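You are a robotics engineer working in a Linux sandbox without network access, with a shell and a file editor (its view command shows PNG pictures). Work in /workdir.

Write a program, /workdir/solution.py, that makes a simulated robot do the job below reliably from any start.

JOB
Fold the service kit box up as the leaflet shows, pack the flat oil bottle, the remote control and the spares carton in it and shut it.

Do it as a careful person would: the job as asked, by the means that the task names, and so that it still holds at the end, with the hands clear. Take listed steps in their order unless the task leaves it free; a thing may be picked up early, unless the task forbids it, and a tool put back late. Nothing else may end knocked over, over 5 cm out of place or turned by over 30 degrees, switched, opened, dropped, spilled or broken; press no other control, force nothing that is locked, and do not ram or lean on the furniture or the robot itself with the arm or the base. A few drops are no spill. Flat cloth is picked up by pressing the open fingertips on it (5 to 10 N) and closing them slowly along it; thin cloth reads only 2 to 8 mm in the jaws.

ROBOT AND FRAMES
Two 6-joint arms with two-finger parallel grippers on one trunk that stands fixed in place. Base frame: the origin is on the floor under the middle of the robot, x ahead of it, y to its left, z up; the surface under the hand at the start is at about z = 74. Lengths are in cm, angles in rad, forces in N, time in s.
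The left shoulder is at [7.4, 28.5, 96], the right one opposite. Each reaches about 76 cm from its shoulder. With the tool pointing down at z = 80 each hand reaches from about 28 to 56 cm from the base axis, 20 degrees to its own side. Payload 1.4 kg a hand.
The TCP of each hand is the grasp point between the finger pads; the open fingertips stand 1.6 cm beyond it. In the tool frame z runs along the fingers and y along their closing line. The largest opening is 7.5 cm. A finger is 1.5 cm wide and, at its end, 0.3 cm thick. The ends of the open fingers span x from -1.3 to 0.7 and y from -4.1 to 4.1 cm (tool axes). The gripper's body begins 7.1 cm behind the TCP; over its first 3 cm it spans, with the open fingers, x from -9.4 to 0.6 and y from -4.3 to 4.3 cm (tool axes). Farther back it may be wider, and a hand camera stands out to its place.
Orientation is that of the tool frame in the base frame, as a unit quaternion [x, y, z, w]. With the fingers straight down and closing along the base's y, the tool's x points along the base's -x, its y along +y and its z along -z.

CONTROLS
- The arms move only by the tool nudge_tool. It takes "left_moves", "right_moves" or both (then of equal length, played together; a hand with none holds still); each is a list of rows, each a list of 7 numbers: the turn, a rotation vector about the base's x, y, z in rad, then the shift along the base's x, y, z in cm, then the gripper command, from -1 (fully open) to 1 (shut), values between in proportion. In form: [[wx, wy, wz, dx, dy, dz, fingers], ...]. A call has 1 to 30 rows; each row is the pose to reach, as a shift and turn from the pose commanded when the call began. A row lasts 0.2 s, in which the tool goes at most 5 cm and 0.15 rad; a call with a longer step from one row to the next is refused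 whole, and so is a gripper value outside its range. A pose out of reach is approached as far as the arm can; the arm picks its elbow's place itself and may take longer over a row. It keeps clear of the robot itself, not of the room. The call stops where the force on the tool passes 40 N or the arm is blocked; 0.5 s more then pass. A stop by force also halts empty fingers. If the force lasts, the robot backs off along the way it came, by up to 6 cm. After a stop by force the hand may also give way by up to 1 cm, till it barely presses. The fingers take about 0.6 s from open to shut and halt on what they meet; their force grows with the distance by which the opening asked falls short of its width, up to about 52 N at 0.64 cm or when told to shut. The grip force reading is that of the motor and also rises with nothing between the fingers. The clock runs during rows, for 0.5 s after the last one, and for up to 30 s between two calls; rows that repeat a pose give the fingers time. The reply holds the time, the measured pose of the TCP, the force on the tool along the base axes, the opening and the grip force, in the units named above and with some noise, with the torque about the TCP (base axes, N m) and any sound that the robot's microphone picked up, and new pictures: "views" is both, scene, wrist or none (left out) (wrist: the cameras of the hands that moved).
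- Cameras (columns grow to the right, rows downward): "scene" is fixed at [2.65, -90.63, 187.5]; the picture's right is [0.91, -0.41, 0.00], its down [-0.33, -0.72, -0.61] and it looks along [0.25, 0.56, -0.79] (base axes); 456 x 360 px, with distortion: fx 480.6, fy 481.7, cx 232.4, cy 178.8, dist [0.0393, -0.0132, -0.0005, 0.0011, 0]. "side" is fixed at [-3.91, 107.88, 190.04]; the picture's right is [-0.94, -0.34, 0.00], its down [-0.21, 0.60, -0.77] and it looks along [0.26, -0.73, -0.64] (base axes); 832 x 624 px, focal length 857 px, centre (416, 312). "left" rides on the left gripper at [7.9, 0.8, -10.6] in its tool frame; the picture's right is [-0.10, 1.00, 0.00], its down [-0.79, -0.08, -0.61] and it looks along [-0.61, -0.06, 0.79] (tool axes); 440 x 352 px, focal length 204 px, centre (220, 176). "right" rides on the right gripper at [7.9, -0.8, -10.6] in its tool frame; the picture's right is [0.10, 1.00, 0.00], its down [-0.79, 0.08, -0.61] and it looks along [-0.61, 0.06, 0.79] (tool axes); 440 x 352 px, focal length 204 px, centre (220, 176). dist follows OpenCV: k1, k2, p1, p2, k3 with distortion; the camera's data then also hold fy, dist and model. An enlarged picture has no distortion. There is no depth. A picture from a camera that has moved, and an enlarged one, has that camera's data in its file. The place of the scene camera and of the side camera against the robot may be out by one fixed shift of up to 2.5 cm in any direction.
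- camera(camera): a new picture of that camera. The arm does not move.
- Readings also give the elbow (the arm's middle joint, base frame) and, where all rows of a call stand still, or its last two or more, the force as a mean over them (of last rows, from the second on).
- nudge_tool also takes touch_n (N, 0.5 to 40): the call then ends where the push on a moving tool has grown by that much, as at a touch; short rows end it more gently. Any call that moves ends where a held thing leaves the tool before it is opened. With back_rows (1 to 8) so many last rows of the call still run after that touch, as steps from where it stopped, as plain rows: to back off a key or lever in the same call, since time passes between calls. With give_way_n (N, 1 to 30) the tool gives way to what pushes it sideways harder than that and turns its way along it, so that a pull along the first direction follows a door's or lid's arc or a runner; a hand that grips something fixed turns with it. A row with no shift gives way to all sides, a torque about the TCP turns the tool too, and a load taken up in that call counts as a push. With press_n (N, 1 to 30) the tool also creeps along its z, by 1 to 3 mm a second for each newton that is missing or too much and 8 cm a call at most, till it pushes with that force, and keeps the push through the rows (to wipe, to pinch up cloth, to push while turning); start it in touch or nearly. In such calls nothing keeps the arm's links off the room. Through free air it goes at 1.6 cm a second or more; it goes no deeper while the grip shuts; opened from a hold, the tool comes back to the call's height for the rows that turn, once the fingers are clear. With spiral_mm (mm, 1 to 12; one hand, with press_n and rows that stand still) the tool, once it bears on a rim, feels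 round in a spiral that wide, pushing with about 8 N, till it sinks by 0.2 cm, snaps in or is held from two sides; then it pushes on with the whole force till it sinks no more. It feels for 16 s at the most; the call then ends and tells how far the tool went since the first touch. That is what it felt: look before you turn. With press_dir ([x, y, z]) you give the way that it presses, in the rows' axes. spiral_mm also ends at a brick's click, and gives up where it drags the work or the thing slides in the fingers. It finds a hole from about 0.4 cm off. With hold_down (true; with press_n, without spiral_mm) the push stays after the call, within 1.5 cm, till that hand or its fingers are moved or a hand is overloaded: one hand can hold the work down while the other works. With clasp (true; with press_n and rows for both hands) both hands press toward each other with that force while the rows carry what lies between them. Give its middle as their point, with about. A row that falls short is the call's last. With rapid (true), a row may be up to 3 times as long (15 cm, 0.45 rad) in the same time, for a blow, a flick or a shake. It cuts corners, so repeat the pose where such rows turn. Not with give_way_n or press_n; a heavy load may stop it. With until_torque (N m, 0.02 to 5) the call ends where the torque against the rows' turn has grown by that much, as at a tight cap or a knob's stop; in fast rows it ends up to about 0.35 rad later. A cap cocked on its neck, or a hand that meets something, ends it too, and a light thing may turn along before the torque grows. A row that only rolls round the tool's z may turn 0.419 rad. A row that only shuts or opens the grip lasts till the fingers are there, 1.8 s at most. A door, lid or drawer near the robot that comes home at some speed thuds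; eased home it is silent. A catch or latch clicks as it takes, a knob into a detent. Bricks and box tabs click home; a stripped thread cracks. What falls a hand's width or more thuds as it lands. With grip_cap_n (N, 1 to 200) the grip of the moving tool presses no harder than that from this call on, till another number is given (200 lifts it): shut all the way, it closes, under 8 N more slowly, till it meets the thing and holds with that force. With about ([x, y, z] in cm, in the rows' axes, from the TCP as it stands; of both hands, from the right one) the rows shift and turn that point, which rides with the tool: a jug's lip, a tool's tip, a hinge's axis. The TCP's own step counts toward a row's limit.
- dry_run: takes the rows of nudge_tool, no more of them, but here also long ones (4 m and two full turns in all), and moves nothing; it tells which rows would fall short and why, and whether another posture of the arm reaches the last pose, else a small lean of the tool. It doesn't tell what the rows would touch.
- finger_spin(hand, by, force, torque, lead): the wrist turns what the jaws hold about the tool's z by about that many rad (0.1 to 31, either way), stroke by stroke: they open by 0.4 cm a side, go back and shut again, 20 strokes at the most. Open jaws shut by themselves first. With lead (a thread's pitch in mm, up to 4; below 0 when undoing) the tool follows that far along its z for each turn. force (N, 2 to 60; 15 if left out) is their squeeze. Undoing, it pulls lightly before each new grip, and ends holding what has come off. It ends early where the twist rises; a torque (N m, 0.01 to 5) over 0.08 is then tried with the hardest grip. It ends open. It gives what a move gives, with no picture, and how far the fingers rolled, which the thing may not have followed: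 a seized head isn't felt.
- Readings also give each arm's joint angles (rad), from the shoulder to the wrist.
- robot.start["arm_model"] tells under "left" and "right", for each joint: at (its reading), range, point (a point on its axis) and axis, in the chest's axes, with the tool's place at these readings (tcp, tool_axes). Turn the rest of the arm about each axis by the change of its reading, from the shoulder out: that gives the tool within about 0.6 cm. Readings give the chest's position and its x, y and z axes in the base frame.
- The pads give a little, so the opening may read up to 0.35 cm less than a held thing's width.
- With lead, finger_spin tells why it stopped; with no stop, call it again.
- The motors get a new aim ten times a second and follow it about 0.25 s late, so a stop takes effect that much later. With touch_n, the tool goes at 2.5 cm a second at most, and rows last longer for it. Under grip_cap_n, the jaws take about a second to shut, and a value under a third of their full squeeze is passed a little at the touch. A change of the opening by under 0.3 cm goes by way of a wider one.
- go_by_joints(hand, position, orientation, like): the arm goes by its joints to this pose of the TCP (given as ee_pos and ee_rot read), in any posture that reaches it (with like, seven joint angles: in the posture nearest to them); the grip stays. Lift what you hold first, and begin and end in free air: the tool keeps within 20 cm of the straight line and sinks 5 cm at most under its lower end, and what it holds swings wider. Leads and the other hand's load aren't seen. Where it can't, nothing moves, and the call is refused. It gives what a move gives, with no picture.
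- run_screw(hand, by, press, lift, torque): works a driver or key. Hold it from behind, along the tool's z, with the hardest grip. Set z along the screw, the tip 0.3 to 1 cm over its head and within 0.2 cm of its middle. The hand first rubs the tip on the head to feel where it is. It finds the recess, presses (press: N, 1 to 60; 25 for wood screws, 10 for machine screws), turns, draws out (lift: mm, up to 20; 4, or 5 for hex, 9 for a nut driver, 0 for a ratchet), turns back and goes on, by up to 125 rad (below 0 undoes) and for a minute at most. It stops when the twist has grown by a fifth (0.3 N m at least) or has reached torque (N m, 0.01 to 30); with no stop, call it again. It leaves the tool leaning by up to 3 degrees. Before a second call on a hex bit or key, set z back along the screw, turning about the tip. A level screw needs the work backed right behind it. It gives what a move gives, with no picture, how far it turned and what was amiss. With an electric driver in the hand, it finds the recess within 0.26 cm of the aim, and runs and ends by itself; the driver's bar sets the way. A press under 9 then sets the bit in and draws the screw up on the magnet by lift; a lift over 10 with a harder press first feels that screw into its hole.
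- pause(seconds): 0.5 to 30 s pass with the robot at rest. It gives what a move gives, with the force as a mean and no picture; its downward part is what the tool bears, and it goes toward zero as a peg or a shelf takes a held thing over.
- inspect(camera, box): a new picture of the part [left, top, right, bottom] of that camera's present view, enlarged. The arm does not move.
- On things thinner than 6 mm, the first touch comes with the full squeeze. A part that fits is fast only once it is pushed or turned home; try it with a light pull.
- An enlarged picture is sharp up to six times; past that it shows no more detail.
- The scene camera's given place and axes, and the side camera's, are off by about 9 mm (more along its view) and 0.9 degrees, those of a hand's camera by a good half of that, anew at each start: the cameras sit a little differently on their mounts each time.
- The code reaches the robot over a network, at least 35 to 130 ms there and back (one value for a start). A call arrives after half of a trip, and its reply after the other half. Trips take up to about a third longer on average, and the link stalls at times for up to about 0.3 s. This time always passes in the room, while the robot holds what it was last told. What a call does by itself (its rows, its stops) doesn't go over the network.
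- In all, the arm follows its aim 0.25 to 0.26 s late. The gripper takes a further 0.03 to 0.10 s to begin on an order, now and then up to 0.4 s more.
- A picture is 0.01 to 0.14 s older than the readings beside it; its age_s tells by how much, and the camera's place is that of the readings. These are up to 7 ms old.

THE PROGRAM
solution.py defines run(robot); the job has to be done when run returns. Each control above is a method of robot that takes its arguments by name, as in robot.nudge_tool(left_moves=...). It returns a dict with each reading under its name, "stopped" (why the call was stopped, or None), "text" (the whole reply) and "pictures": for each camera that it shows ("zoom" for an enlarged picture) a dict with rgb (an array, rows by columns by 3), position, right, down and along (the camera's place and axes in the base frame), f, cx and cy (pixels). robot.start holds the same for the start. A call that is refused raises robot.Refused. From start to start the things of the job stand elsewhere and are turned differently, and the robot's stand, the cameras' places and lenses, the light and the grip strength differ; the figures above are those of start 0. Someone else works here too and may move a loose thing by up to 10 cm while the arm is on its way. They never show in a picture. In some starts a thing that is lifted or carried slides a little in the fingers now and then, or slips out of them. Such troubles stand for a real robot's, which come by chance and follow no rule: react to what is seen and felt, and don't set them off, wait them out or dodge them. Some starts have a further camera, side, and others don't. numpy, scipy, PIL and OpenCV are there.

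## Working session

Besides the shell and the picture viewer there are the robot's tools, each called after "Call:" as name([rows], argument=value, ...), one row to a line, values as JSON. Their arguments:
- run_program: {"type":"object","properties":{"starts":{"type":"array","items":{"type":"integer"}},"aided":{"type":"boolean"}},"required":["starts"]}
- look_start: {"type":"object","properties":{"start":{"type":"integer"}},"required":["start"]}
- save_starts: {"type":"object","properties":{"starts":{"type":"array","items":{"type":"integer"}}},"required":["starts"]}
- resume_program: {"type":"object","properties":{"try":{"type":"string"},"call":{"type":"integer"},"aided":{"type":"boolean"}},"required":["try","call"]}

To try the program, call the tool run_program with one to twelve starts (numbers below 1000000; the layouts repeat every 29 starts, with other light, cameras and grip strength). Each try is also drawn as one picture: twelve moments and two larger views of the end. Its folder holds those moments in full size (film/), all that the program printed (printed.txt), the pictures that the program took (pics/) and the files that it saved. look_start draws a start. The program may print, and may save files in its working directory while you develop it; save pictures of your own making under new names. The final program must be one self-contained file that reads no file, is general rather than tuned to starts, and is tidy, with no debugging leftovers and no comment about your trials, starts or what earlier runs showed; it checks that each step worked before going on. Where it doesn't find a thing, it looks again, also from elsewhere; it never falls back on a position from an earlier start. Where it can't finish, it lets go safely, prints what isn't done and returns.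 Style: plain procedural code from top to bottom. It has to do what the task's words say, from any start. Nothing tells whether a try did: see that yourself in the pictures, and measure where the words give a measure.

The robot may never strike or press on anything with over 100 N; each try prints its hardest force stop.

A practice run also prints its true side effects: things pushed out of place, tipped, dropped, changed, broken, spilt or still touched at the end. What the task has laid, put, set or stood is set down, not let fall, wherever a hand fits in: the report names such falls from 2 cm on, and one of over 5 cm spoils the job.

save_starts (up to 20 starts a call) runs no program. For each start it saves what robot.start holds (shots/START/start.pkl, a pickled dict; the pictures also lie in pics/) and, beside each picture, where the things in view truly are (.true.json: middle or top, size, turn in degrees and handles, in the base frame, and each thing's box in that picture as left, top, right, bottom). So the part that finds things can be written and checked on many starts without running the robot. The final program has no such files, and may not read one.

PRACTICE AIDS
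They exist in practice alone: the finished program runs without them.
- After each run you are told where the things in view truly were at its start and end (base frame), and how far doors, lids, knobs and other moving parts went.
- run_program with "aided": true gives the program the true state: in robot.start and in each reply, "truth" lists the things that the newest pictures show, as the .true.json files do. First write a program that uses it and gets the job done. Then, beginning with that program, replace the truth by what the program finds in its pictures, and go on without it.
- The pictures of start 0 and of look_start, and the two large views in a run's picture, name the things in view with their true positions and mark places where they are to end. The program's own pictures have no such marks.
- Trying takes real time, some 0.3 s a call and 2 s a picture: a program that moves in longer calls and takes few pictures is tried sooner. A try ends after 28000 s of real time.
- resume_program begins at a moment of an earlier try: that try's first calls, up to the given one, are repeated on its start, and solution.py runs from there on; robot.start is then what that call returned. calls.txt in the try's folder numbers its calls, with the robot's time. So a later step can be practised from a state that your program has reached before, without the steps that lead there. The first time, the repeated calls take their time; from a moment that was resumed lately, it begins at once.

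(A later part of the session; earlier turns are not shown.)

```bash
cd /workdir; cat dev/p3_setup.py
```

```text
# ---------------------------------------------------------------- getting about

def by_joints(hand, goal, via=5, start=None):
    """Goals along the joint-space line from the present goal."""
    start = start or S['goal'][hand]
    ends = [solve_arm(hand, g['p'] - TIP * g['R'][:, 2], g['R'])[0] for g in (start, {**start, **goal})]
    way = []
    for share in np.linspace(0, 1, via + 1)[1:]:
        p, R = chain(hand, ends[0] + share * (ends[1] - ends[0]))[:2]
        way.append({**goal, 'p': p + TIP * R[:, 2], 'R': R})
    return way


def outward(hand, p):
    """Level direction from the shoulder to a point."""
    return unit((p - SHOULDER[hand]) * vec(1, 1, 0))


def natural(hand, p, lean=0.0, roll=0.0, swing=0.0):
    """Fingers down at p, leaning away from the shoulder and to its left, rolled about their axis."""
    out = outward(hand, p)
    left = cross(Z, out)
    return turn(left, -lean) @ turn(out, swing) @ tool_axes(-Z, left) @ turn(Z, roll)


def rest(hand):
    p = SHOULDER[hand] + vec(24, 2 if hand == 'left' else -2, -2)
    return {'p': p, 'R': natural(hand, p), 'f': np.zeros(3)}


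def room(hand, goal):
    return solve_arm(hand, goal['p'] - TIP * goal['R'][:, 2], goal['R'])[1]


def viewpoint(hand, target, roll, swing, height):
    """A goal from which the hand's camera has the target a little above the fingertips in its picture."""
    best = None
    for lean in np.arange(-0.3, 0.71, 0.1):
        p = target + height * Z
        for _ in range(3):
            R = natural(hand, p, lean, roll, swing)
            eye, sight = R @ vec(7.9, 0, -12.2), R @ vec(-0.45, 0, 0.89)
            p = target + sight * (height + eye[2]) / sight[2] - eye
        goal = {'p': p, 'R': R, 'w': OPEN}
        score = min(room(hand, goal), 0.2) * 5 - abs(lean) * 0.3
        if best is None or score > best[0]:
            best = score, goal
    return best[1]


def survey():
    """Both hands look at the flat blank from several postures."""
    views = []
    for hand in HANDS:
        move(step=4, **{OTHER[hand]: by_joints(OTHER[hand], rest(OTHER[hand]))})
        for roll, swing, height, y in ((0, 0, 18, 7), (1.2, 0.25, 11, 2), (0.2, -0.35, 9, 10), (-1.2, -0.1, 14, 7), (-0.4, 0.35, 9, 0)):
            goal = viewpoint(hand, on_box(0, y), roll, swing, height)
            if room(hand, goal) > 0.03:
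                reply = move(step=4, views='wrist', **{hand: by_joints(hand, goal)})
                views.append(take_view(hand, reply['pictures'][hand]))
    agree = calibrate(views)
    for hand in HANDS:
        S['goal'][hand]['p'], S['goal'][hand]['R'] = hand_pose(hand)
    return agree


# Corners of the gripper's body and of the camera, and balls round them, from the fingertips in tool axes.
HULL = np.array([(x, y, z) for x in (-9.4, 0.6) for y in (-4.3, 4.3) for z in (-8.7, -14)]
                + [(x, y, z) for x in (6, 10) for y in (-3, 3) for z in (-11.5, -15)])
BODY = np.array([(-2, 2, -10.5, 3), (-2, -2, -10.5, 3), (-7, 2, -10.5, 3), (-7, -2, -10.5, 3), (-4.8, 0, -14, 5.8),
                 (3, 0, -13, 1.5), (8.3, 0, -12.7, 2.5)])
FINGER = np.array([(0, 0.1, -0.3, 0.5), (-0.3, 0.2, -1.5, 0.8), (-1.3, 0.2, -1.8, 0.6), (-0.3, 0.3, -3, 0.8), (-1.4, 0.3, -3, 0.7),
                   (-2.5, 0.3, -3.2, 0.7), (-0.6, 0.7, -5, 1.1), (-2.3, 0.7, -5, 1), (-3.9, 0.7, -5, 1), (-1, 1.2, -7, 1.5),
                   (-3.5, 1.2, -7, 1.5), (-5.7, 1.2, -7, 1.5), (-7.9, 1.2, -7.3, 1.4)])
FOREARM = (6.8, 6, 6, 8, 10.3, 10.8)


def arm_balls(hand, goal, commanded=False):
    """Middles and radii of balls that hold the arm at a goal, or at the command that gives the goal's force.
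    The robot keeps its arms apart by their commands, so the forearm counts at both."""
    q = joints_of(hand, goal)
    poses = chain(hand, q), chain(hand, q + torques(hand, q, goal) / STIFF)
    p, R = poses[commanded][:2]
    arm = [point for _, _, at, _ in poses for point in (at[4], *np.linspace(at[3], at[2], 5))]
    finger = FINGER + vec(0, goal['w'] / 2, 0, 0)
    tool = np.vstack([BODY, finger, finger * vec(1, -1, 1, 1)])
    return np.vstack([p + (tool[:, :3] + TIP * Z) @ R.T, arm]), np.r_[tool[:, 3], FOREARM, FOREARM]


def card_balls(*changes):
    """Small balls all over those parts of the card that stand up, now and with the given angles changed."""
    points = [np.full((1, 3), 999.0)]
    for change in ({},) + changes:
        for name, (R, t) in panel_frames(with_angles(change)).items():
            low, high = np.min(PANELS[name][3], 0), np.max(PANELS[name][3], 0)
            grid = np.meshgrid(*[np.linspace(a, b, int(b - a) + 2) for a, b in zip(low, high)], [0])
            points.append(np.reshape(grid, (3, -1)).T @ R.T + t)
    points = np.vstack(points)
    points = points[points[:, 2] > S['est']['table'][0] + 1.5]
    return points, np.full(len(points), 0.3)


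def gap(a, b):
    return (cdist(a[0], b[0]) - a[1][:, None] - b[1]).min()


def away_from(balls, point):
    """The balls apart from those level with a point or below it that lie close by."""
    keep = (np.linalg.norm(balls[0] - point, axis=1) > 6) | (balls[0][:, 2] > point[2] + 0.3)
    return balls[0][keep], balls[1][keep]


def swept(hand, goals):
    balls = [arm_balls(hand, goal) for goal in goals] + [arm_balls(hand, goal, True) for goal in goals if np.any(goal['f'])]
    return tuple(map(np.concatenate, zip(*balls)))


def margin(hand, goal):
    """Room to the joint limits, the bench, the leaflet and the robot's own stand; above 0 the goal can be used."""
    q, left = solve_arm(hand, goal['p'] - TIP * goal['R'][:, 2], goal['R'])
    if left < 0.03:
        return left - 0.03
    p, _, at, _ = chain(hand, q)
    if np.any(goal['f']):
        aim = q + torques(hand, q, goal) / STIFF
        left = min(left, (aim - LOW).min(), (HIGH - aim).min(), (11.8 - np.linalg.norm(chain(hand, aim)[0] - p)) / 10)
    hull = goal['p'] + HULL @ goal['R'].T
    points, radius = np.vstack([hull, at[3:5]]), np.r_[np.full(len(hull), 1.5), 4.3, 4.3]
    stand = np.maximum.reduce([points[:, 0] - 16.3, points[:, 2] - 90.5, np.abs(points[:, 1]) - 42]) - radius
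    heights = hull[:, 2] - S['est']['table'][0]
    leaflet = np.interp(hull[:, 1], MAP_Y, S['far']) + 0.35 * heights - hull[:, 0] - 1.5
    return min(left - 0.03, stand.min() / 20, (heights.min() - 1) / 20, leaflet.min() / 10)


def ranked(hand, way, options, cost):
    """The options whose way(hand, *option) the hand can follow, as (merit, option, goals), best first."""
    found = []
    for option in itertools.product(*options):
        goals, least = way(hand, *option), 0.2
        for goal in goals:
            least = min(least, margin(hand, goal))
            if least < 0:
                break
        else:
            found.append((least - cost(hand, *option), option, goals))
    return sorted(found, key=lambda f: -f[0])


def choose(way, options, cost, hands=HANDS, gap_needed=0):
    """The hand and the options that suit a way best and keep its body off the card."""
    card = card_balls()
    found = [(*f, hand) for hand in hands for f in ranked(hand, way, options, cost)]
    for _, option, goals, hand in sorted(found, key=lambda f: -f[0]):
        if all(gap(arm_balls(hand, goal), away_from(card, goal['p'])) > gap_needed for goal in goals):
            return hand, option
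    raise OutOfReach('no hand can reach the work')


def aim(tip, R, w=0.0, finger=0, f=(0, 0, 0)):
    """The goal that puts one fingertip (1 or -1; 0 for their middle) at tip."""
    return {'p': tip - finger * w / 2 * R[:, 1], 'R': R, 'w': w, 'e': finger * w / 2, 'f': vec(*f)}


def above(hand, goal, height):
    """A goal raised, and leant outward as far as the arm needs for that."""
    p = goal['p'] + height * Z
    tries = [{**goal, 'p': p, 'R': turn(cross(outward(hand, p), Z), lean) @ goal['R'], 'f': np.zeros(3)}
             for lean in np.arange(0, 0.5, 0.06)]
    return next((g for g in tries if room(hand, g) > 0.04), tries[0])


def choose_pair(way, options, cost, spots, force, *changes):
    """A hand and options for the work, and the goal with which the other hand holds the card down meanwhile.
    spots lists (price, point) where it may do so."""
    def holding(hand, spot, lean, roll, swing):
        return [aim(spots[spot][1], natural(hand, spots[spot][1], lean, roll, swing), f=-share * force * Z)]

    best, card = (-np.inf, None), card_balls(*changes)
    spots = [spot for spot in spots if spot[1][0] > S['edge'] + 2]
    ways = {hand: ranked(hand, way, options, cost)[:40] for hand in HANDS}
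    for share, hand in itertools.product((1, 0.82), HANDS):
        works = ways[hand] if share == 1 or best[1] is None else []
        holds = works and ranked(OTHER[hand], holding,
                                 (range(len(spots)), (-0.15, 0.05, 0.25, 0.45, 0.7), np.arange(-1.6, 1.7, 0.8), (-0.5, -0.25, 0, 0.25, 0.5)),
                                 lambda hand, spot, lean, roll, swing: spots[spot][0] + 0.4 * (lean ** 2 + swing ** 2))
        holds = [(h[0], h[2][0], arm_balls(OTHER[hand], h[2][0])) for h in holds]
        holds = [h for h in holds if gap(h[2], away_from(card, h[1]['p'])) > 1]
        for merit, option, goals in works:
            busy = swept(hand, goals + [above(hand, goals[0], 7), above(hand, goals[-1], 7)])
            for worth, hold, still in holds:
                if merit + worth <= best[0]:
                    break
                free = gap(busy, still)
                if free > 1.5 and merit + worth + min(free - 4, 0) / 20 > best[0]:
                    best = merit + worth + min(free - 4, 0) / 20, (hand, option, hold); S['_free'] = free
    if best[1] is None:
        raise OutOfReach('the two hands cannot reach the work together')
    return best[1]


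def joints_of(hand, goal):
    return solve_arm(hand, goal['p'] - TIP * goal['R'][:, 2], goal['R'])[0]


def route(hand, now, goal, other):
    """The best of a few ways through free air, and how clear it keeps of the other arm's balls."""
    a, b, home = joints_of(hand, now), joints_of(hand, goal), joints_of(hand, rest(hand))
    floor = min(now['p'][2], goal['p'][2]) - 1
    mix = lambda q, r, joints: np.where(np.isin(np.arange(6), joints), r, q)
    best = None
    for stops in ([], [mix(a, b, [5])], [mix(b, a, [5])], [mix(home, a, [5]), mix(home, b, [5])],
                  [mix(a, home, [1, 2, 3]), mix(b, home, [1, 2, 3])], [mix(a, home, [0]), mix(b, home, [0])]):
        way = []
        for q, r in zip([a] + stops, stops + [b]):
            for share in np.linspace(0, 1, 2 + int(np.abs((r - q) * vec(7, 7, 6, 4, 4, 3)).max()))[1:]:
                p, R = chain(hand, q + share * (r - q))[:2]
                way.append(above(hand, {**goal, 'p': p + TIP * R[:, 2], 'R': R}, max(floor - (p + TIP * R[:, 2])[2], 0)))
        way[-1] = goal
        clear = gap(swept(hand, way), other) - 9 * (min(margin(hand, g) for g in way) < -0.03)
        if best is None or clear > best[0] + 0.1:
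            best = clear, way
        if clear > 1.5:
            break
    return best


def over_card(hand, way):
    """The goals, raised where the card stands high near them."""
    card, raised = card_balls()[0], []
    for goal in way:
        top = card[np.linalg.norm(card[:, :2] - goal['p'][:2], axis=1) < 9, 2].max(initial=0)
        raised.append(above(hand, goal, max(top + 2.2 - goal['p'][2], 0)))
    return raised


def fly(ways, views=None):
    """Lead the hands along their ways through free air, and over whatever card stands up."""
    ways = {hand: over_card(hand, [S['goal'][hand]] + way) + way[-1:] for hand, way in ways.items()}
    for hand, way in ways.items():
        ways[hand] = [b for a, b in zip([S['goal'][hand]] + way, way) if np.linalg.norm(a['R'] - b['R']) + np.linalg.norm(a['p'] - b['p']) > 0.05] or way[-1:]
    reply = move(step=4.5, views=views, **ways)
    for hand, way in ways.items():
        if 'held thing' in (reply['stopped'] or '') and S.get('carrying'):
            raise Trouble('what the %s hand held has slipped out' % hand)
        if reply['stopped'] or np.linalg.norm(miss(hand)) > 1.5:
            say('fly', hand, miss(hand))
            resume_from_readings(hand)
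            reply = move(views=views, **{hand: [above(hand, S['goal'][hand], 2), way[-1]]})
            if reply['stopped'] or np.linalg.norm(miss(hand)) > 1.5:
                resume_from_readings(hand)
                raise Trouble('the %s hand did not get through' % hand)
    return reply


def travel(hand, goal, views=None):
    """Through free air to a goal, clear of the other arm."""
    now = {**S['goal'][hand], 'f': np.zeros(3)}
    clear, way = route(hand, now, {**now, **goal}, arm_balls(OTHER[hand], S['goal'][OTHER[hand]]))
    if clear < 0: say('route', hand, clear)
    return fly({hand: way}, views)


def withdraw():
    """The hands go back to their resting places together, keeping their rolls.
    After a stop or a move that fell short, a command is known only roughly, so it is set anew there."""
    ways = {}
    for hand in HANDS:
        p, R = chain(hand, np.r_[joints_of(hand, rest(hand))[:5], joints_of(hand, S['goal'][hand])[5]])[:2]
        if np.linalg.norm(p + TIP * R[:, 2] - S['goal'][hand]['p']) > 1:
            ways[hand] = by_joints(hand, {'p': p + TIP * R[:, 2], 'R': R, 'f': np.zeros(3)})
    if ways:
        fly(ways)
    for hand in HANDS:
        off = S['want'][hand] + S['trim'][hand] - read_joints(hand, S['reply'])
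        if S['astray'].pop(hand, False) or np.abs(off[:4]).max() > 0.02:
            p, R = S['cmd'][hand]
            call('go_by_joints', hand=hand, position=p.tolist(), orientation=Rotation.from_matrix(R).as_quat().tolist(),
                 like=list(S['reply'][hand + '_joint angles']))
            S['trim'][hand] = np.zeros(6)


def back_off(hand, length):
    """Let the force go and draw the hand back along its fingers."""
    goal = S['goal'][hand]
    move(**{hand: [{'f': np.zeros(3)}, above(hand, {**goal, 'p': goal['p'] - length * goal['R'][:, 2]}, 0)]})


def release():
    """After a mishap: stop pushing, set down what is held, let go and lift both hands."""
    for hand in HANDS:
        p, R = hand_pose(hand)
        width = S['reply'][hand + '_grip_width']
        move(**{hand: {'p': p, 'R': R, 'f': np.zeros(3)}})
        if S.get('carrying') == hand and width > 1.5:
            move(step=1, touch_n=8, **{hand: above(hand, S['goal'][hand], S['est']['table'][0] + 0.5 - p[2])})
        move(still=2, grip_cap_n=200, **{hand: {'w': min(width + 1.5, OPEN) if width > 0.1 else 0}})
    S['carrying'] = None
    for hand in sorted(HANDS, key=lambda hand: -S['goal'][hand]['p'][2]):
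        low = S['est']['table'][0] + 13 - S['goal'][hand]['p'][2]
        if low > 0:
            move(**{hand: above(hand, S['goal'][hand], low)})


def fingertip(hand):
    """Where the fingertip that does the work is."""
    p, R = hand_pose(hand)
    return p + S['goal'][hand]['e'] * R[:, 1]


def working_tip(goal):
    return goal['p'] + goal['e'] * goal['R'][:, 1]


def lacking(hand):
    """How far the working fingertip is short of its goal, and the force that would make that up in free air."""
    goal = S['goal'][hand]
    short = working_tip(goal) - fingertip(hand)
    lever = np.column_stack([torques(hand, S['want'][hand], {**goal, 'f': d}) for d in np.eye(3)])
    return short, np.linalg.solve(100 * lever.T @ (lever / STIFF[:, None]), short)


def capped(v, most):
    return v * min(1, most / (np.linalg.norm(v) + 1e-9))


def push(hand, goals, most=14, gain=0.6, patience=0):
    """Along the goals one by one, adding to their forces what the fingertip turns out to need.
    With patience it pushes on harder where it sticks, so many times at most, and leaves out goals that it has passed."""
    more, goals, watchful = np.zeros(3), list(goals), patience > 0
    while goals:
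        goal = goals.pop(0)
        if move(step=0.7, views=V, **{hand: {**goal, 'f': capped(goal['f'] + more, most)}})['stopped']:
            raise Trouble('the %s hand was stopped while pushing' % hand)
        short, force = lacking(hand)
        trace(hand)
        if np.linalg.norm(short) > 3.8:
            move(**{hand: {'f': np.zeros(3)}})
            raise Trouble('the %s hand lost its touch' % hand)
        more = S['goal'][hand]['f'] - goal['f'] + gain * force
        if patience and short @ unit(goal['f']) > 0.45:
            goals, more, patience = [goal] + goals, more + 0.7 * unit(goal['f']), patience - 1
        while watchful and len(goals) > 2 and (working_tip(goals[0]) - fingertip(hand)) @ goals[0]['f'] < 0:
            goals.pop(0)


def take_hold(hand, hold):
    travel(hand, above(hand, hold, 7))
    move(still=2, **{hand: [above(hand, hold, 0.5), above(hand, hold, 0.2), hold]})
    if np.linalg.norm(miss(hand)) > 1.6:
        raise Trouble('the %s hand did not come down on the card' % hand)


def let_go(hand):
    move(**{hand: [{'f': np.zeros(3)}, above(hand, S['goal'][hand], 7)]})


def spots_at(xs, ys, best=(0, 0), price=0.01):
    """Places on the card to hold it down at, dearer the farther they lie from the best one."""
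    return [(price * np.hypot(x - best[0], y - best[1]), on_box(x, y, CARD)) for x in xs for y in ys]


# ---------------------------------------------------------------- looking

LOOKOUTS = ((26, 22, 0.1, 0), (36, 24, 0.25, 0))
MORE_LOOKOUTS = ((24, 40, 0.2, 0.6), (38, 34, 0.5, 0.3), (36, 13, 0.3, 0), (44, 18, 0.55, 0))


def wrist_views(reply):
    return [take_view(hand, pic) for hand, pic in reply['pictures'].items() if hand in HANDS]


def look_around(stations):
    """Both hands look over the bench from stations (x, y to the hand's own side, lean, turn outward)."""
    views = []
    for x, y, lean, swing in stations:
        ways = {}
        for hand, sign in zip(HANDS, (1, -1)):
            R = turn(Z, sign * swing) @ turn(Y, -lean) @ tool_axes(-Z, Y)
            ways[hand] = by_joints(hand, {'p': vec(x, sign * y, S['est']['table'][0] + 27), 'R': R, 'w': 0.0})
        views += wrist_views(fly(ways, 'wrist'))
    return views


def look_along():
    """The hands look along the box from its two ends."""
    ways = {}
    for end, y in ((-1, -18), (1, 32)):
        def way(hand, back, lean):
            R = tool_axes(box_dir(0, -0.3 * end, -1) + lean * X, box_dir(end, 0))
            return over_card(hand, [{'p': on_box(0, y, 22) - back * X, 'R': R, 'w': 0.0, 'f': np.zeros(3)}])

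        hand = 'left' if box_dir(0, end)[1] > 0 else 'right'
        found = ranked(hand, way, ((0, 5, 10, 15), (0, 0.25, 0.5)), lambda hand, back, lean: 0.05 * back + lean)
        if found:
            ways[hand] = by_joints(hand, found[0][2][0])
    return wrist_views(fly(ways, 'wrist')) if ways else look_around(LOOKOUTS)


def observe(name=None):
    """Look at the box until the estimates agree with what is seen, if need be from farther off."""
    lost = False
    for _ in range(4):
        before = S['est']
        withdraw()
        S['views'] = look_around(LOOKOUTS) if lost else look_along()
        lost = track(S['views'], name).max() < 0.3
        if lost:
            S['est'] = before
        elif np.linalg.norm(S['est']['box'][:2] - before['box'][:2]) < 4:
            return
    raise Trouble('the box is not to be made out')


def attempt(step, *args):
    """Do a step; after a mishap let go. Where it was out of reach, the work place shifts."""
    try:
        step(*args)
        return True
    except Trouble as why:
        print('Trying again, because %s.' % why)
        say('TROUBLE', why)
        S['shifts'] += isinstance(why, OutOfReach)
        release()
        return False


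def until(done, name, step, *args, tries=5, insist=True):
    """Do a step, look at what came of it, and go on till it has worked. name is the panel that it bends."""
    while not done() and tries:
        tries -= 1
        attempt(step, *args)
        if not attempt(observe, name):
            observe(name)
    if insist and not done():
        raise GivenUp('%s did not work' % ' '.join([step.__name__.replace('_', ' ')] + [a for a in args if isinstance(a, str)]))
```

```bash
cd /workdir; cat dev/p4_fold.py
```

```text
# ---------------------------------------------------------------- sliding the box

def passage(target, share):
    """The estimates with the box part of the way to a target (x, y, turn); it turns first."""
    now = S['est']['box']
    return {**S['est'], 'box': now + (target - now) * vec(share, share, min(1.5 * share, 1))}


def crease(name):
    """A point of a panel's crease, its axis, the way the unfolded panel lies from it, and the inner normal there."""
    parent, point, axis, _ = PANELS[name]
    R, t = panel_frames(S['est'])[parent]
    return t + R @ vec(*point, 0), R @ axis, R @ cross(Z, axis), R[:, 2]


def askew(axis, out, tilt, lean, finger):
    """Fingers down across a crease: tilted over it, leaning along it, the given finger on the outside."""
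    return turn(axis, tilt) @ turn(out, lean) @ tool_axes(-Z, finger * out)


def slide(target):
    """The hands press on the two ends of the card and slide it to the target."""
    change = target - S['est']['box']
    steps = 2 + int((np.linalg.norm(change[:2]) + 25 * abs(change[2])) / 3)

    def way(hand, spot, lean, swing):
        places = [origin + axes @ vec(*spot, CARD) for origin, axes in (box_frame(passage(target, k / steps)) for k in range(steps + 1))]
        goals = [aim(p, natural(hand, p, lean, 0, swing), f=-8 * Z) for p in places]
        for a, b in zip(goals, goals[1:]):
            b['f'] = b['f'] + capped(20 * (b['p'] - a['p']), 4)
        return goals

    ways = {}
    for hand, sign in zip(HANDS, (1, -1)):
        ys = (27, 21) if sign * box_dir(0, 1)[1] > 0 else (-12.5, -7, -2)
        spots = [(x, y) for x in (-7, -4, 0, 4, 7) for y in ys if on_box(x, y)[0] > S['edge'] + 3]
        option = choose(way, (spots, (0, 0.2, 0.4, 0.6), (-0.25, 0, 0.25)),
                        lambda hand, spot, lean, swing: 0.01 * abs(spot[0]) - 0.02 * abs(spot[1]) + 0.3 * lean ** 2
                        + 0.1 * abs(swing + 0.25 * sign), (hand,))[1]
        ways[hand] = way(hand, *option)
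        say('slide', hand, option[0], option[1:])
    withdraw()
    fly({hand: by_joints(hand, above(hand, ways[hand][0], 7)) for hand in HANDS})
    move(still=2, **{hand: [above(hand, way[0], 0.5), above(hand, way[0], 0.2), way[0]] for hand, way in ways.items()})
    if max(np.linalg.norm(miss(hand)) for hand in HANDS) > 1.6:
        raise Trouble('the hands did not come down on the card')
    more = {hand: np.zeros(3) for hand in HANDS}
    for k in [*range(1, steps + 1), steps, steps, steps]:
        move(step=0.8, **{hand: {**way[k], 'f': way[k]['f'] + more[hand]} for hand, way in ways.items()}); trace('left'); trace('right')
        for hand in HANDS:
            more[hand] = capped(more[hand] - capped(0.9 * miss(hand) * vec(1, 1, 0), 2), 5)
        if k == steps and max(np.linalg.norm(miss(hand)[:2]) for hand in HANDS) < 0.5:
            break
    move(**{hand: [{'f': np.zeros(3)}, above(hand, way[-1], 7)] for hand, way in ways.items()})
    S['est']['box'] = target.copy()


def drag(target):
    """A hand takes one of the upright side walls and draws the box to the target."""
    def pose(hand, name, place, tilt, lean, finger, share, w=0.0):
        origin, axes = box_frame(passage(target, share))
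        _, point, axis, _ = PANELS[name]
        return aim(origin + axes @ vec(point[0], place, 2.2), axes @ askew(axis, cross(Z, axis), tilt, lean, finger), w)

    hand, option = choose(lambda hand, *o: [pose(hand, *o, share) for share in (0, 0.5, 1)],
                          (upright_sides(), (-3, 0), (0, 0.15, 0.3), np.arange(-0.6, 0.61, 0.15), (1, -1)),
                          lambda hand, name, place, tilt, lean, finger: 0.01 * abs(place) + 0.2 * lean ** 2 + 0.5 * tilt, gap_needed=-9)
    say('drag', hand, option)
    withdraw()
    start = pose(hand, *option, 0, 4.6)
    travel(hand, above(hand, start, 6))
    move(**{hand: start})
    move(still=4, grip_cap_n=30, **{hand: {'w': 0}})
    move(step=1.5, **{hand: [pose(hand, *option, share) for share in np.linspace(0.1, 1, 10)]}); trace(hand)
    settle(hand)
    move(still=2, grip_cap_n=200, **{hand: {'w': 3.4}})
    move(**{hand: above(hand, S['goal'][hand], 6)})
    S['est']['box'] = target.copy()


def upright_sides():
    return [name for name in ('side+', 'side-') if 68 < angle(name) < 105]


# Other work places (x, y, turn) to try in turn when a step is out of reach.
OTHER_PLACES = ((38, -12, 0), (38, -7, 0.06), (37, -10, 0.12), (35, -9, -0.08))


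def bring(name=None):
    """Have the box at the work place. For a panel on the robot's side, its crease has to lie over the bench
    and clear of the robot; for one on the far side, within reach and clear of the leaflet, and nearer still
    if it will not come up, since the hand can press harder there."""
    side = np.round(crease(name)[2][0]) if name else 0
    if side > 0:
        S['place'][0] = min(S['place'][0], 38.5, S['far'][np.abs(MAP_Y) < 28].min() - 17)
    least = {-1: max(S['edge'] + 11.7, 37.5), 0: S['edge'] + 9, 1: S['edge'] + 7.5}[side]
    S['place'][0] = max(S['place'][0], least)
    target = S['place'].copy()
    if side > 0 and S['breaks'] > 2:
        target[0] = max(min(target[0], 35), least)
    if S['shifts']:
        x, y, turned = OTHER_PLACES[(S['shifts'] - 1) % len(OTHER_PLACES)]
        target = vec(max(min(x, target[0]), least), y * np.cos(target[2]), target[2] + turned * np.cos(target[2]))
    until(lambda: (np.abs(S['est']['box'] - target) < (1.2, 2.2, 0.09)).all(), None, drag if upright_sides() else slide, target,
          tries=4, insist=False)


# ---------------------------------------------------------------- folding

LENGTH = {'side': 4.82, 'wing': 4.05, 'flap': 3.92, 'inner': 4.64, 'front': 10.1}
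# Force (N) at the free edge under which a crease gives way.
YIELD = {'side': 4.7, 'wing': 5.2, 'flap': 7, 'inner': 5.5, 'front': 3}
# Changes to the hand's tilt (degrees) to try in turn when an edge does not come up.
OTHER_DIPS = (0, -0.6, 0, -1.2, 0.7, -0.6, -1.8, 1.4, 0)
# Points on the shut fingers, from their tips in tool axes.
SHUT = np.array([(x, side * np.interp(h, (0, 3, 7), (0.25, 0.7, 2.3)), -h) for h in np.arange(0, 7, 0.25)
                 for x in np.linspace(0.5, -0.5 - 0.87 * h, 5) for side in (1, -1)])
POSTURES = ((-0.15, 0.05, 0.25, 0.45, 0.65), np.arange(-1.8, 1.9, 0.3), (-0.5, -0.25, 0, 0.25, 0.5))


def springs_back(bent):
    """The angle at which a crease comes to rest after it was bent so far."""
    return 0.63 * (bent - 12)


def raised(name):
    """The angle by which a panel's free edge stands up, as seen from its crease."""
    if name != 'front':
        return angle(name)
    R, t = panel_frames(S['est'])['inner']
    at, _, out, up = crease('front')
    edge = t + R @ vec(0, -18.3, 0) - at
    return np.arctan2(edge @ up, edge @ out) / DEG


def break_crease(name, places):
    """One fingertip holds the flat card down inside the crease. The other finger grips the panel's cut edge,
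    which sticks to it and comes up as the hand tilts over."""
    at, axis, out, up = crease(name)
    length, need = LENGTH[name.strip('+-')], YIELD[name.strip('+-')]
    inside = 6.7 - length

    def pose(place, lean, finger, tilt, w, press=0.0, share=1.0):
        tip = at + place * box_dir(*np.abs(PANELS[name][2])) - inside * out + CARD / 2 * up
        goal = aim(tip, askew(axis, out, tilt * DEG, lean, finger), w + 0.6, -finger, -press * (Z + 0.24 * out))
        return {**goal, 'w': w, 'e': share * goal['e']}

    def span(tilt):
        lift = max(0.1 + inside * np.sin(tilt * DEG), 0)
        return np.sqrt(length ** 2 - lift ** 2) + inside * np.cos(tilt * DEG)

    hand, (*option, press, top) = choose(
        lambda hand, *o: [pose(*o[:3], -2, 7.4, o[3]), pose(*o[:3], o[4], 6, o[3])],
        (places, np.arange(-0.2, 0.21, 0.05), (1, -1), (20, 17.5, 15), (30, 21)),
        lambda hand, place, lean, finger, press, top: 0.01 * abs(place - np.mean(places)) + 10 * lean ** 2
        - 0.03 * min(S['breaks'], 3) * press - 0.005 * top)
    say('break', name, hand, option, press, top)
    withdraw()
    # The outer fingertip has to skim the bench: any higher it misses the edge, any lower it sticks there.
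    usual = -3.1 + 0.2 * out @ outward(hand, at) + OTHER_DIPS[(S['breaks'] - 1) % len(OTHER_DIPS)]
    shut = span(top) - 1.8
    travel(hand, above(hand, pose(*option, usual, 7.4), 6))
    for again in (True, False):
        dip = usual + S['dip'].get(name, 0)
        start = pose(*option, dip, 7.4)
        move(grip_cap_n=200, **{hand: [{'f': np.zeros(3), 'w': 7.4}, above(hand, start, 0.7)]})
        settle(hand)
        move(step=0.4, **{hand: [start, pose(*option, dip, 7.4, press, 0.8)]}); trace(hand)
        if not -1.2 < miss(hand)[2] < 1.2:
            raise Trouble('the fingers did not come down on the card')
        reply = move(still=6, grip_cap_n=2.5 * need, **{hand: {**pose(*option, dip, 6.4, press, 0.8), 'w': shut}}); trace(hand, 'dip %.1f' % dip)
        width, met = reply[hand + '_grip_width'], reply[hand + '_finger_force'] > 3
        sticks = met and width > 6.75
        S['dip'][name] = S['dip'].get(name, 0) + 0.8 * sticks - 0.6 * (not met)
        if met and not sticks or not again:
            break
    off = np.clip(width + 0.1 - span(0), -1, 0.3)
    move(**{hand: [{**pose(*option, tilt, span(tilt) + off, press), 'w': shut} for tilt in np.linspace(0, top, 1 + top // 3)]}); trace(hand)
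    call('pause', seconds=2)
    move(step=0.7, **{hand: [pose(*option, top, OPEN, 10), pose(*option, 10, OPEN)]})
    move(grip_cap_n=200, **{hand: above(hand, pose(*option, 10, OPEN), 7)}, views=LAST); trace(hand)
    expect({'top': 10} if name == 'inner' else {name: 16})


def push_over(name, places, spots, force, upto):
    """The other hand holds the card down while a finger gets under a panel's raised edge and takes it over."""
    at, axis, out, up = crease(name)
    length, need = LENGTH[name.strip('+-')], YIELD[name.strip('+-')]
    begin, felt = raised(name), np.zeros(3)
    lap = np.clip(length * np.sin(begin * DEG) - 0.2, 0.5, 1.4)

    def pose(place, tilt, lean, finger, a, off=0.0):
        ray, normal = turn(axis, a * DEG) @ out, turn(axis, a * DEG) @ up
        f = need * np.clip((a - begin) / max(begin + 5, 14), 0, 1) * normal
        if a < 90:
            tip = length * ray - CARD / 2 * normal - np.interp(a, (45, 80), (lap, 1.4)) * up + off * out
            f = f - np.interp(a, (30, 60, 90), (7.5, 3.5, 0)) * ray
        else:
            tip, f = (length - 1.4) * ray - (CARD / 2 + off) * normal, 1.2 * f + 0.1 * normal
        return aim(at + place * box_dir(*np.abs(PANELS[name][2])) + tip + felt, askew(axis, out, tilt, lean, finger),
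                   6.5, finger, f * (off == 0))

    hand, option, hold = choose_pair(
        lambda hand, *o: [pose(*o, begin, 0.9), pose(*o, max(begin, 35)), pose(*o, 90), pose(*o, upto)],
        (places, (-0.06, -0.13, -0.2), np.arange(-0.6, 0.61, 0.15), (1, -1)),
        lambda hand, place, tilt, lean, finger: 0.015 * abs(place - np.mean(places)) + 0.5 * lean ** 2 + 0.3 * tilt,
        spots, force, {name: 90}, {name: upto})
    say('push', name, hand, option, 'hold', held(hold))
    withdraw()
    take_hold(OTHER[hand], hold); trace(OTHER[hand])
    felt += S['felt'].get((name, hand), 0)
    S['pushed'] = name
    start = pose(*option, begin, 1)
    travel(hand, above(hand, start, 7))
    move(**{hand: above(hand, start, 0.6)})
    settle(hand)
    if begin < 40:
        if begin < 20:
            floor = start['p'] + (on_box(0, 0) - working_tip(start)) * Z
            move(step=0.4, still=2, **{hand: {**start, 'p': floor, 'f': -3 * Z}}); trace(hand)
            felt[2] = np.clip(miss(hand)[2], 0, 0.6)
        edge = pose(*option, begin)
        move(step=0.35, still=2, views=V, **{hand: [pose(*option, begin, 1), {**edge, 'f': -2 * out}, {'f': -5 * out}]}); trace(hand)
        if begin < 20 and miss(hand) @ out < -1.9:
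            S['felt'][name, hand] = 0
            raise Trouble('the finger passed over the edge')
        if begin < 28:
            felt += np.clip(miss(hand) @ out, -1, 0.8) * out
            S['felt'][name, hand] = felt
        move(step=0.5, views=V, **{hand: [pose(*option, begin + more) for more in (6, 14, 24)]}); trace(hand)
    else:
        move(**{hand: start})
    last = 136 if 'side' in name else upto
    steps = [a for a in (35, 52, 68, 84, 100, 114, 126, 136, 145) if begin + (30 if begin < 40 else 5) < a < last - 3]
    push(hand, [pose(*option, a) for a in steps if a < 80])
    push(hand, [pose(*option, a) for a in steps + [last, last] if a > 80], patience=5)
    for a, harder in ((140, 8), (144, 11), (upto, 13)) if upto > last else ():
        goal = pose(*option, a)
        move(step=0.5, still=3, views=V, **{hand: {**goal, 'f': harder * unit(goal['f'])}}); trace(hand)
        if np.linalg.norm(miss(hand)) > 3:
            raise Trouble('the %s hand lost its touch' % hand)
        if miss(hand) @ unit(goal['f']) > 0.8:
            break
    if upto > 100:
        call('pause', seconds=12); trace(OTHER[hand])
    back = np.linspace(upto, 0.55 * upto, 4)[1:]
    move(step=1, views=LAST, **{hand: [pose(*option, a, 0.1) for a in back] + [above(hand, pose(*option, back[-1] - 10, 1), 6)]}); trace(hand)
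    let_go(OTHER[hand])
    expect({name: springs_back(upto)})


def fold_panel(name):
    """One step toward a folded panel: off the bench if it lies flat, and else over."""
    sign = 1 if '+' in name else -1
    places = {'side': (-5, -2.5, 0, 2.5, 5), 'wing': (19, 21, 23, 25), 'flap': (-3, 0, 3), 'front': (-2, 0, 2)}[name.strip('+-')]
    flat = LENGTH[name.strip('+-')] * np.sin(min(raised(name), 90) * DEG) < (1 if S.pop('pushed', None) == name else 0.5)
    S['breaks'] = S['breaks'] + 1 if flat else 0
    S['shifts'] += S['breaks'] in (5, 8)
    bring(name)
    if flat:
        break_crease('inner' if name == 'front' else name, places)
    elif 'side' in name:
        push_over(name, places, spots_at(-sign * vec(0, 2, 4, 5.5), (-3, 0, 3)), 22, 148)
    elif 'wing' in name:
        push_over(name, (22, 25), spots_at(sign * vec(-4, -1, 2), (14.5, 17), (2 * sign, 18), 0.02), 17, 153)
    elif name == 'flap':
        push_over(name, (-5, -3, 0, 3, 5), spots_at((-6.5, -4, 0, 4, 6.5), (19, 21), (0, 22)), 19, 92)
    else:
        push_over(name, places, spots_at((-3, 0, 3), (-1, 1, 3, 5, 7)), 22, 92)


def turn_ear(name):
    """The shut fingers go round the corner and take the ear in with them."""
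    bring()
    sx, sy = (1 if '+' in name else -1), (1 if 'rear' in name else -1)
    begin, upto = angle(name), 152
    steps = [a for a in (8, 22, 38, 58, 78, 100, 120, 138) if begin < a < upto] + [upto, upto]
    frames = {a: panel_frames(with_angles({name: a}))[name] for a in (begin, 8, 22, 38, 58, 80, 90, 100, 120, *steps)}

    def touch(R, a):
        """The fingertips' place on the blank, and from there to the point of the fingers that meets the ear."""
        share = np.clip(a / 70, 0, 1)
        place = vec(sx * (11.3 + 1.7 * share), sy * (13.1 - 1.4 * share), 0)
        points = SHUT @ R.T @ frames[a][0]
        points = points[(np.abs(place + points)[:, :2] < (14.85, 13.8)).all(1)]
        return place, points[points[:, 2].argmax()]

    def pose(hand, lean, roll, swing, a, off=0.0, force=0.0):
        R, (axes, origin) = natural(hand, on_box(sx * 10, sy * 9), lean, roll, swing), frames[a]
        place, lead = touch(R, a)
        return aim(origin + axes @ (place - (CARD / 2 + lead[2] + off) * Z), R, f=force * axes[:, 2])

    def cost(hand, lean, roll, swing):
        R = natural(hand, on_box(sx * 10, sy * 9), lean, roll, swing)
        high = max(abs(sum(touch(R, a))[0]) - 10.15 for a in (8, 22, 38))
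        return 0.15 * (lean ** 2 + swing ** 2) + 0.3 * max(high - 2.3, 0) + 0.08 * touch(R, upto)[1][2]

    hand, option, hold = choose_pair(
        lambda hand, *o: [pose(hand, *o, begin, 1.2), pose(hand, *o, 58 if begin < 58 else 100), pose(hand, *o, upto)],
        POSTURES, cost, spots_at(-sx * vec(-4, 0, 4), -sy * vec(-2, 2, 6), price=0.005), 20)
    say('ear', name, hand, option, 'hold', held(hold))
    withdraw()
    take_hold(OTHER[hand], hold)
    start = pose(hand, *option, begin, 1.2)
    travel(hand, above(hand, start, 6))
    move(**{hand: start})
    push(hand, [pose(hand, *option, a, 0, 1.5) for a in steps], most=6)
    call('pause', seconds=6)
    move(step=1, views=LAST, **{hand: [pose(hand, *option, a, 0.1) for a in (120, 90, 80)] + [above(hand, pose(hand, *option, 80), 6)]}); trace(hand)
    let_go(OTHER[hand])
    expect({name: springs_back(upto)})


def stand_up(name):
    """One fingertip holds the base down while the other finger presses a side wall upright."""
    bring(name)
    at, axis, out, up = crease(name)

    def pose(place, tilt, lean, finger, w, force=0):
        R = askew(axis, out, tilt, lean, finger)
        return aim(at + place * box_dir(0, 1) - 1.5 * out + CARD / 2 * up, R, w, -finger, -force * Z)

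    hand, option = choose(lambda hand, *o: [pose(*o, 4.5, 10), above(hand, pose(*o, 4.5), 7)],
                          ((-2, 0, 2), (0.03, 0.1, 0.2, 0.3), np.arange(-0.6, 0.61, 0.15), (1, -1)),
                          lambda hand, place, tilt, lean, finger: 0.01 * abs(place) + 0.4 * lean ** 2 + 0.3 * tilt)
    say('stand', name, hand, option)
    withdraw()
    travel(hand, above(hand, pose(*option, 5), 8))
    move(**{hand: [pose(*option, 5), pose(*option, 5, 10)]}); trace(hand)
    shut = 1.5 * np.cos(option[1]) - 4.7 * np.sin(option[1]) - 0.2
    move(step=0.5, still=4, grip_cap_n=4, **{hand: pose(*option, max(shut, 0.5), 10)}); trace(hand)
    move(step=0.7, grip_cap_n=200, **{hand: [pose(*option, 4.5, 10), pose(*option, 4.5)]})
    move(views=LAST, **{hand: above(hand, pose(*option, 4.5), 8)}); trace(hand)
    expect({name: 88})


def front_stands():
    return angle('front') > 80 and angle('top') + angle('inner') > 160


def roll_front():
    """One finger raises the front wall and takes the inner wall over the ears; then both squeeze it home."""
    S['rolls'], S['clicked'] = S['rolls'] + 1, False
    S['shifts'] += S['rolls'] in (3, 5)
    bring()
    axis, out = box_dir(-1, 0), box_dir(0, -1)
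    now = vec(angle('front'), angle('top'), angle('inner'))

    def pose(place, lean, finger, angles, tilt, f, off=0.0):
        angles = np.maximum(angles, now * vec(0, 1, 1))
        R, t = panel_frames(with_angles(dict(zip(('front', 'top', 'inner'), angles))))['inner']
        tip = t + R @ vec(place, np.interp(sum(angles), (100, 150), (-16.0, -17.0)), -CARD / 2) + off * out
        w = np.interp(sum(angles), (80, 110), (2, 5.5))
        if sum(angles) > 190:
            w = (on_box(0, -8.3) - tip) @ out / np.cos(tilt * DEG)
        return aim(tip, askew(axis, out, tilt * DEG, lean, finger), w, -finger, box_dir(0, *f))

    def straddle(place, lean, finger, y, z, tilt, w, f):
        return aim(on_box(place, y, z), askew(axis, out, tilt * DEG, lean, finger), w, -finger, box_dir(0, *f))

    def way(hand, *o):
        if front_stands():
            return [straddle(*o, -5.5, z, 8, 4.5, (0, 0)) for z in (6.3, 4)]
        if now[1] + now[2] < 70:
            goals = [pose(*o, now, -25, (0, 0), 3.3), pose(*o, now, -25, (0, 0)),
                     pose(*o, (70, now[1] + 4, now[2] + 4), -22, (1.5, 0)), pose(*o, (87, now[1] + 9, now[2] + 9), -15, (3, -1)),
                     pose(*o, (90, 28, 16), -15, (4, -4)), pose(*o, (90, 52, 20), -15, (3, -6.5))]
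        else:
            goals = [straddle(*o, y, 6.3, -25, 7, (f, 0)) for y, f in ((-8.5, 0), (-5, 1.5), (-2.1, 3))]
        return goals + [pose(*o, (90, 72, 22), -15, (2.5, -8)), pose(*o, (90, 90, 26), -15, (2.5, -8)),
                        pose(*o, (90, 95, 38), -12, (3, -8)), pose(*o, (90, 95, 55), -6, (3, -6))]

    def squeeze(*o):
        return [straddle(*o, y, z, 8, w, (2, -3)) for y, z, w in ((-5.5, 2.3, 3.4), (-6.1, 2, 2.1), (-6.7, 1.9, 1.4), (-7.3, 1.9, 0.68))]

    hand, option, hold = choose_pair(lambda hand, *o: way(hand, *o)[::2] + squeeze(*o)[::3],
                                     ((-1.5, 0, 1.5), np.arange(-0.45, 0.46, 0.15), (1, -1)),
                                     lambda hand, place, lean, finger: 0.01 * abs(place) + 0.5 * lean ** 2,
                                     spots_at((-3, 0, 3), (1, 3, 5, 7)), 22)
    say('roll', hand, option, 'hold', held(hold))
    goals = way(hand, *option)
    withdraw()
    take_hold(OTHER[hand], hold); trace(OTHER[hand])
    travel(hand, above(hand, goals[0], 5))
    move(views=V, **{hand: goals[0]}); trace(hand)
    push(hand, goals[1:], gain=0.4)
    # A hard squeeze brings the tabs over their slots; under a light one the fingers slide down and take them in.
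    for bite in (0.07, 0.02, 0.12):
        for goal in squeeze(*option):
            width = move(step=0.5, still=3, views=V, **{hand: goal})[hand + '_grip_width']; trace(hand)
        move(still=2, **{hand: {'w': width + 0.3}}); trace(hand)
        for down in (3, 10, 16, 22, 22):
            if not S['clicked']:
                move(step=0.5, still=4, views=V, **{hand: {'w': width - bite, 'f': box_dir(0, 1, -down)}}); trace(hand)
        if S['clicked']:
            break
    move(still=2, grip_cap_n=200, **{hand: {'w': 3, 'f': np.zeros(3)}})
    move(views=LAST, **{hand: above(hand, S['goal'][hand], 9)}); trace(hand)
    let_go(OTHER[hand])
    expect({'front': 90, 'top': 80, 'inner': 99})


def raise_back():
    """One hand takes the flap and lifts the lid and the back wall by it."""
    bring()
    begin = max(angle('back'), 0)
    frames = {a: panel_frames(with_angles({'back': max(a, begin)}))['flap'] for a in range(0, 91, 10)}

    def pose(hand, place, lean, finger, first, top, a, w=0.0, force=0.0):
        axes, origin = frames[a]
        tilt = max(first, angle('flap') - 90 + a)
        return aim(origin + axes @ vec(place, 29.4, 0), askew(box_dir(1, 0), box_dir(0, 1), tilt * DEG, lean, finger), w,
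                   f=force * turn(box_dir(1, 0), a * DEG) @ box_dir(0, 0.5, 1))

    hand, option, hold = choose_pair(
        lambda hand, *o: [pose(hand, *o, a) for a in (0, o[-1], 30)],
        ((-4, 0, 4), np.arange(-0.6, 0.61, 0.15), (1, -1), (-30, -22), (60, 70, 80, 90)),
        lambda hand, place, lean, finger, first, top: 0.005 * abs(place) + 0.3 * lean ** 2 + 0.003 * (first - top),
        spots_at((-4, 0, 4), (-3, 0)), 16)
    say('raise', hand, option, 'hold', held(hold))
    withdraw()
    take_hold(OTHER[hand], hold)
    start, top = pose(hand, *option, 0, 4), option[-1]
    start['p'] = start['p'] + box_dir(0, 0.5, 0.6)
    travel(hand, {**start, 'p': start['p'] - 6 * start['R'][:, 2]})
    move(**{hand: start}); trace(hand)
    move(still=5, grip_cap_n=25, **{hand: pose(hand, *option, 0)}); trace(hand)
    move(step=1.2, **{hand: [pose(hand, *option, a, 0, 1.5) for a in range(10, top + 1, 10)]}); trace(hand)
    call('pause', seconds=8)
    move(step=1.2, **{hand: [pose(hand, *option, a) for a in range(top - 10, top // 2 - 5, -10)]}); trace(hand)
    move(still=2, grip_cap_n=200, **{hand: {'w': 4}})
    away = S['goal'][hand]['p'] - 5 * S['goal'][hand]['R'][:, 2]
    move(views=LAST, **{hand: [{'p': away}, {'p': away + 3 * Z}]}); trace(hand)
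    let_go(OTHER[hand])
    expect({'back': 0.3 * top})
```

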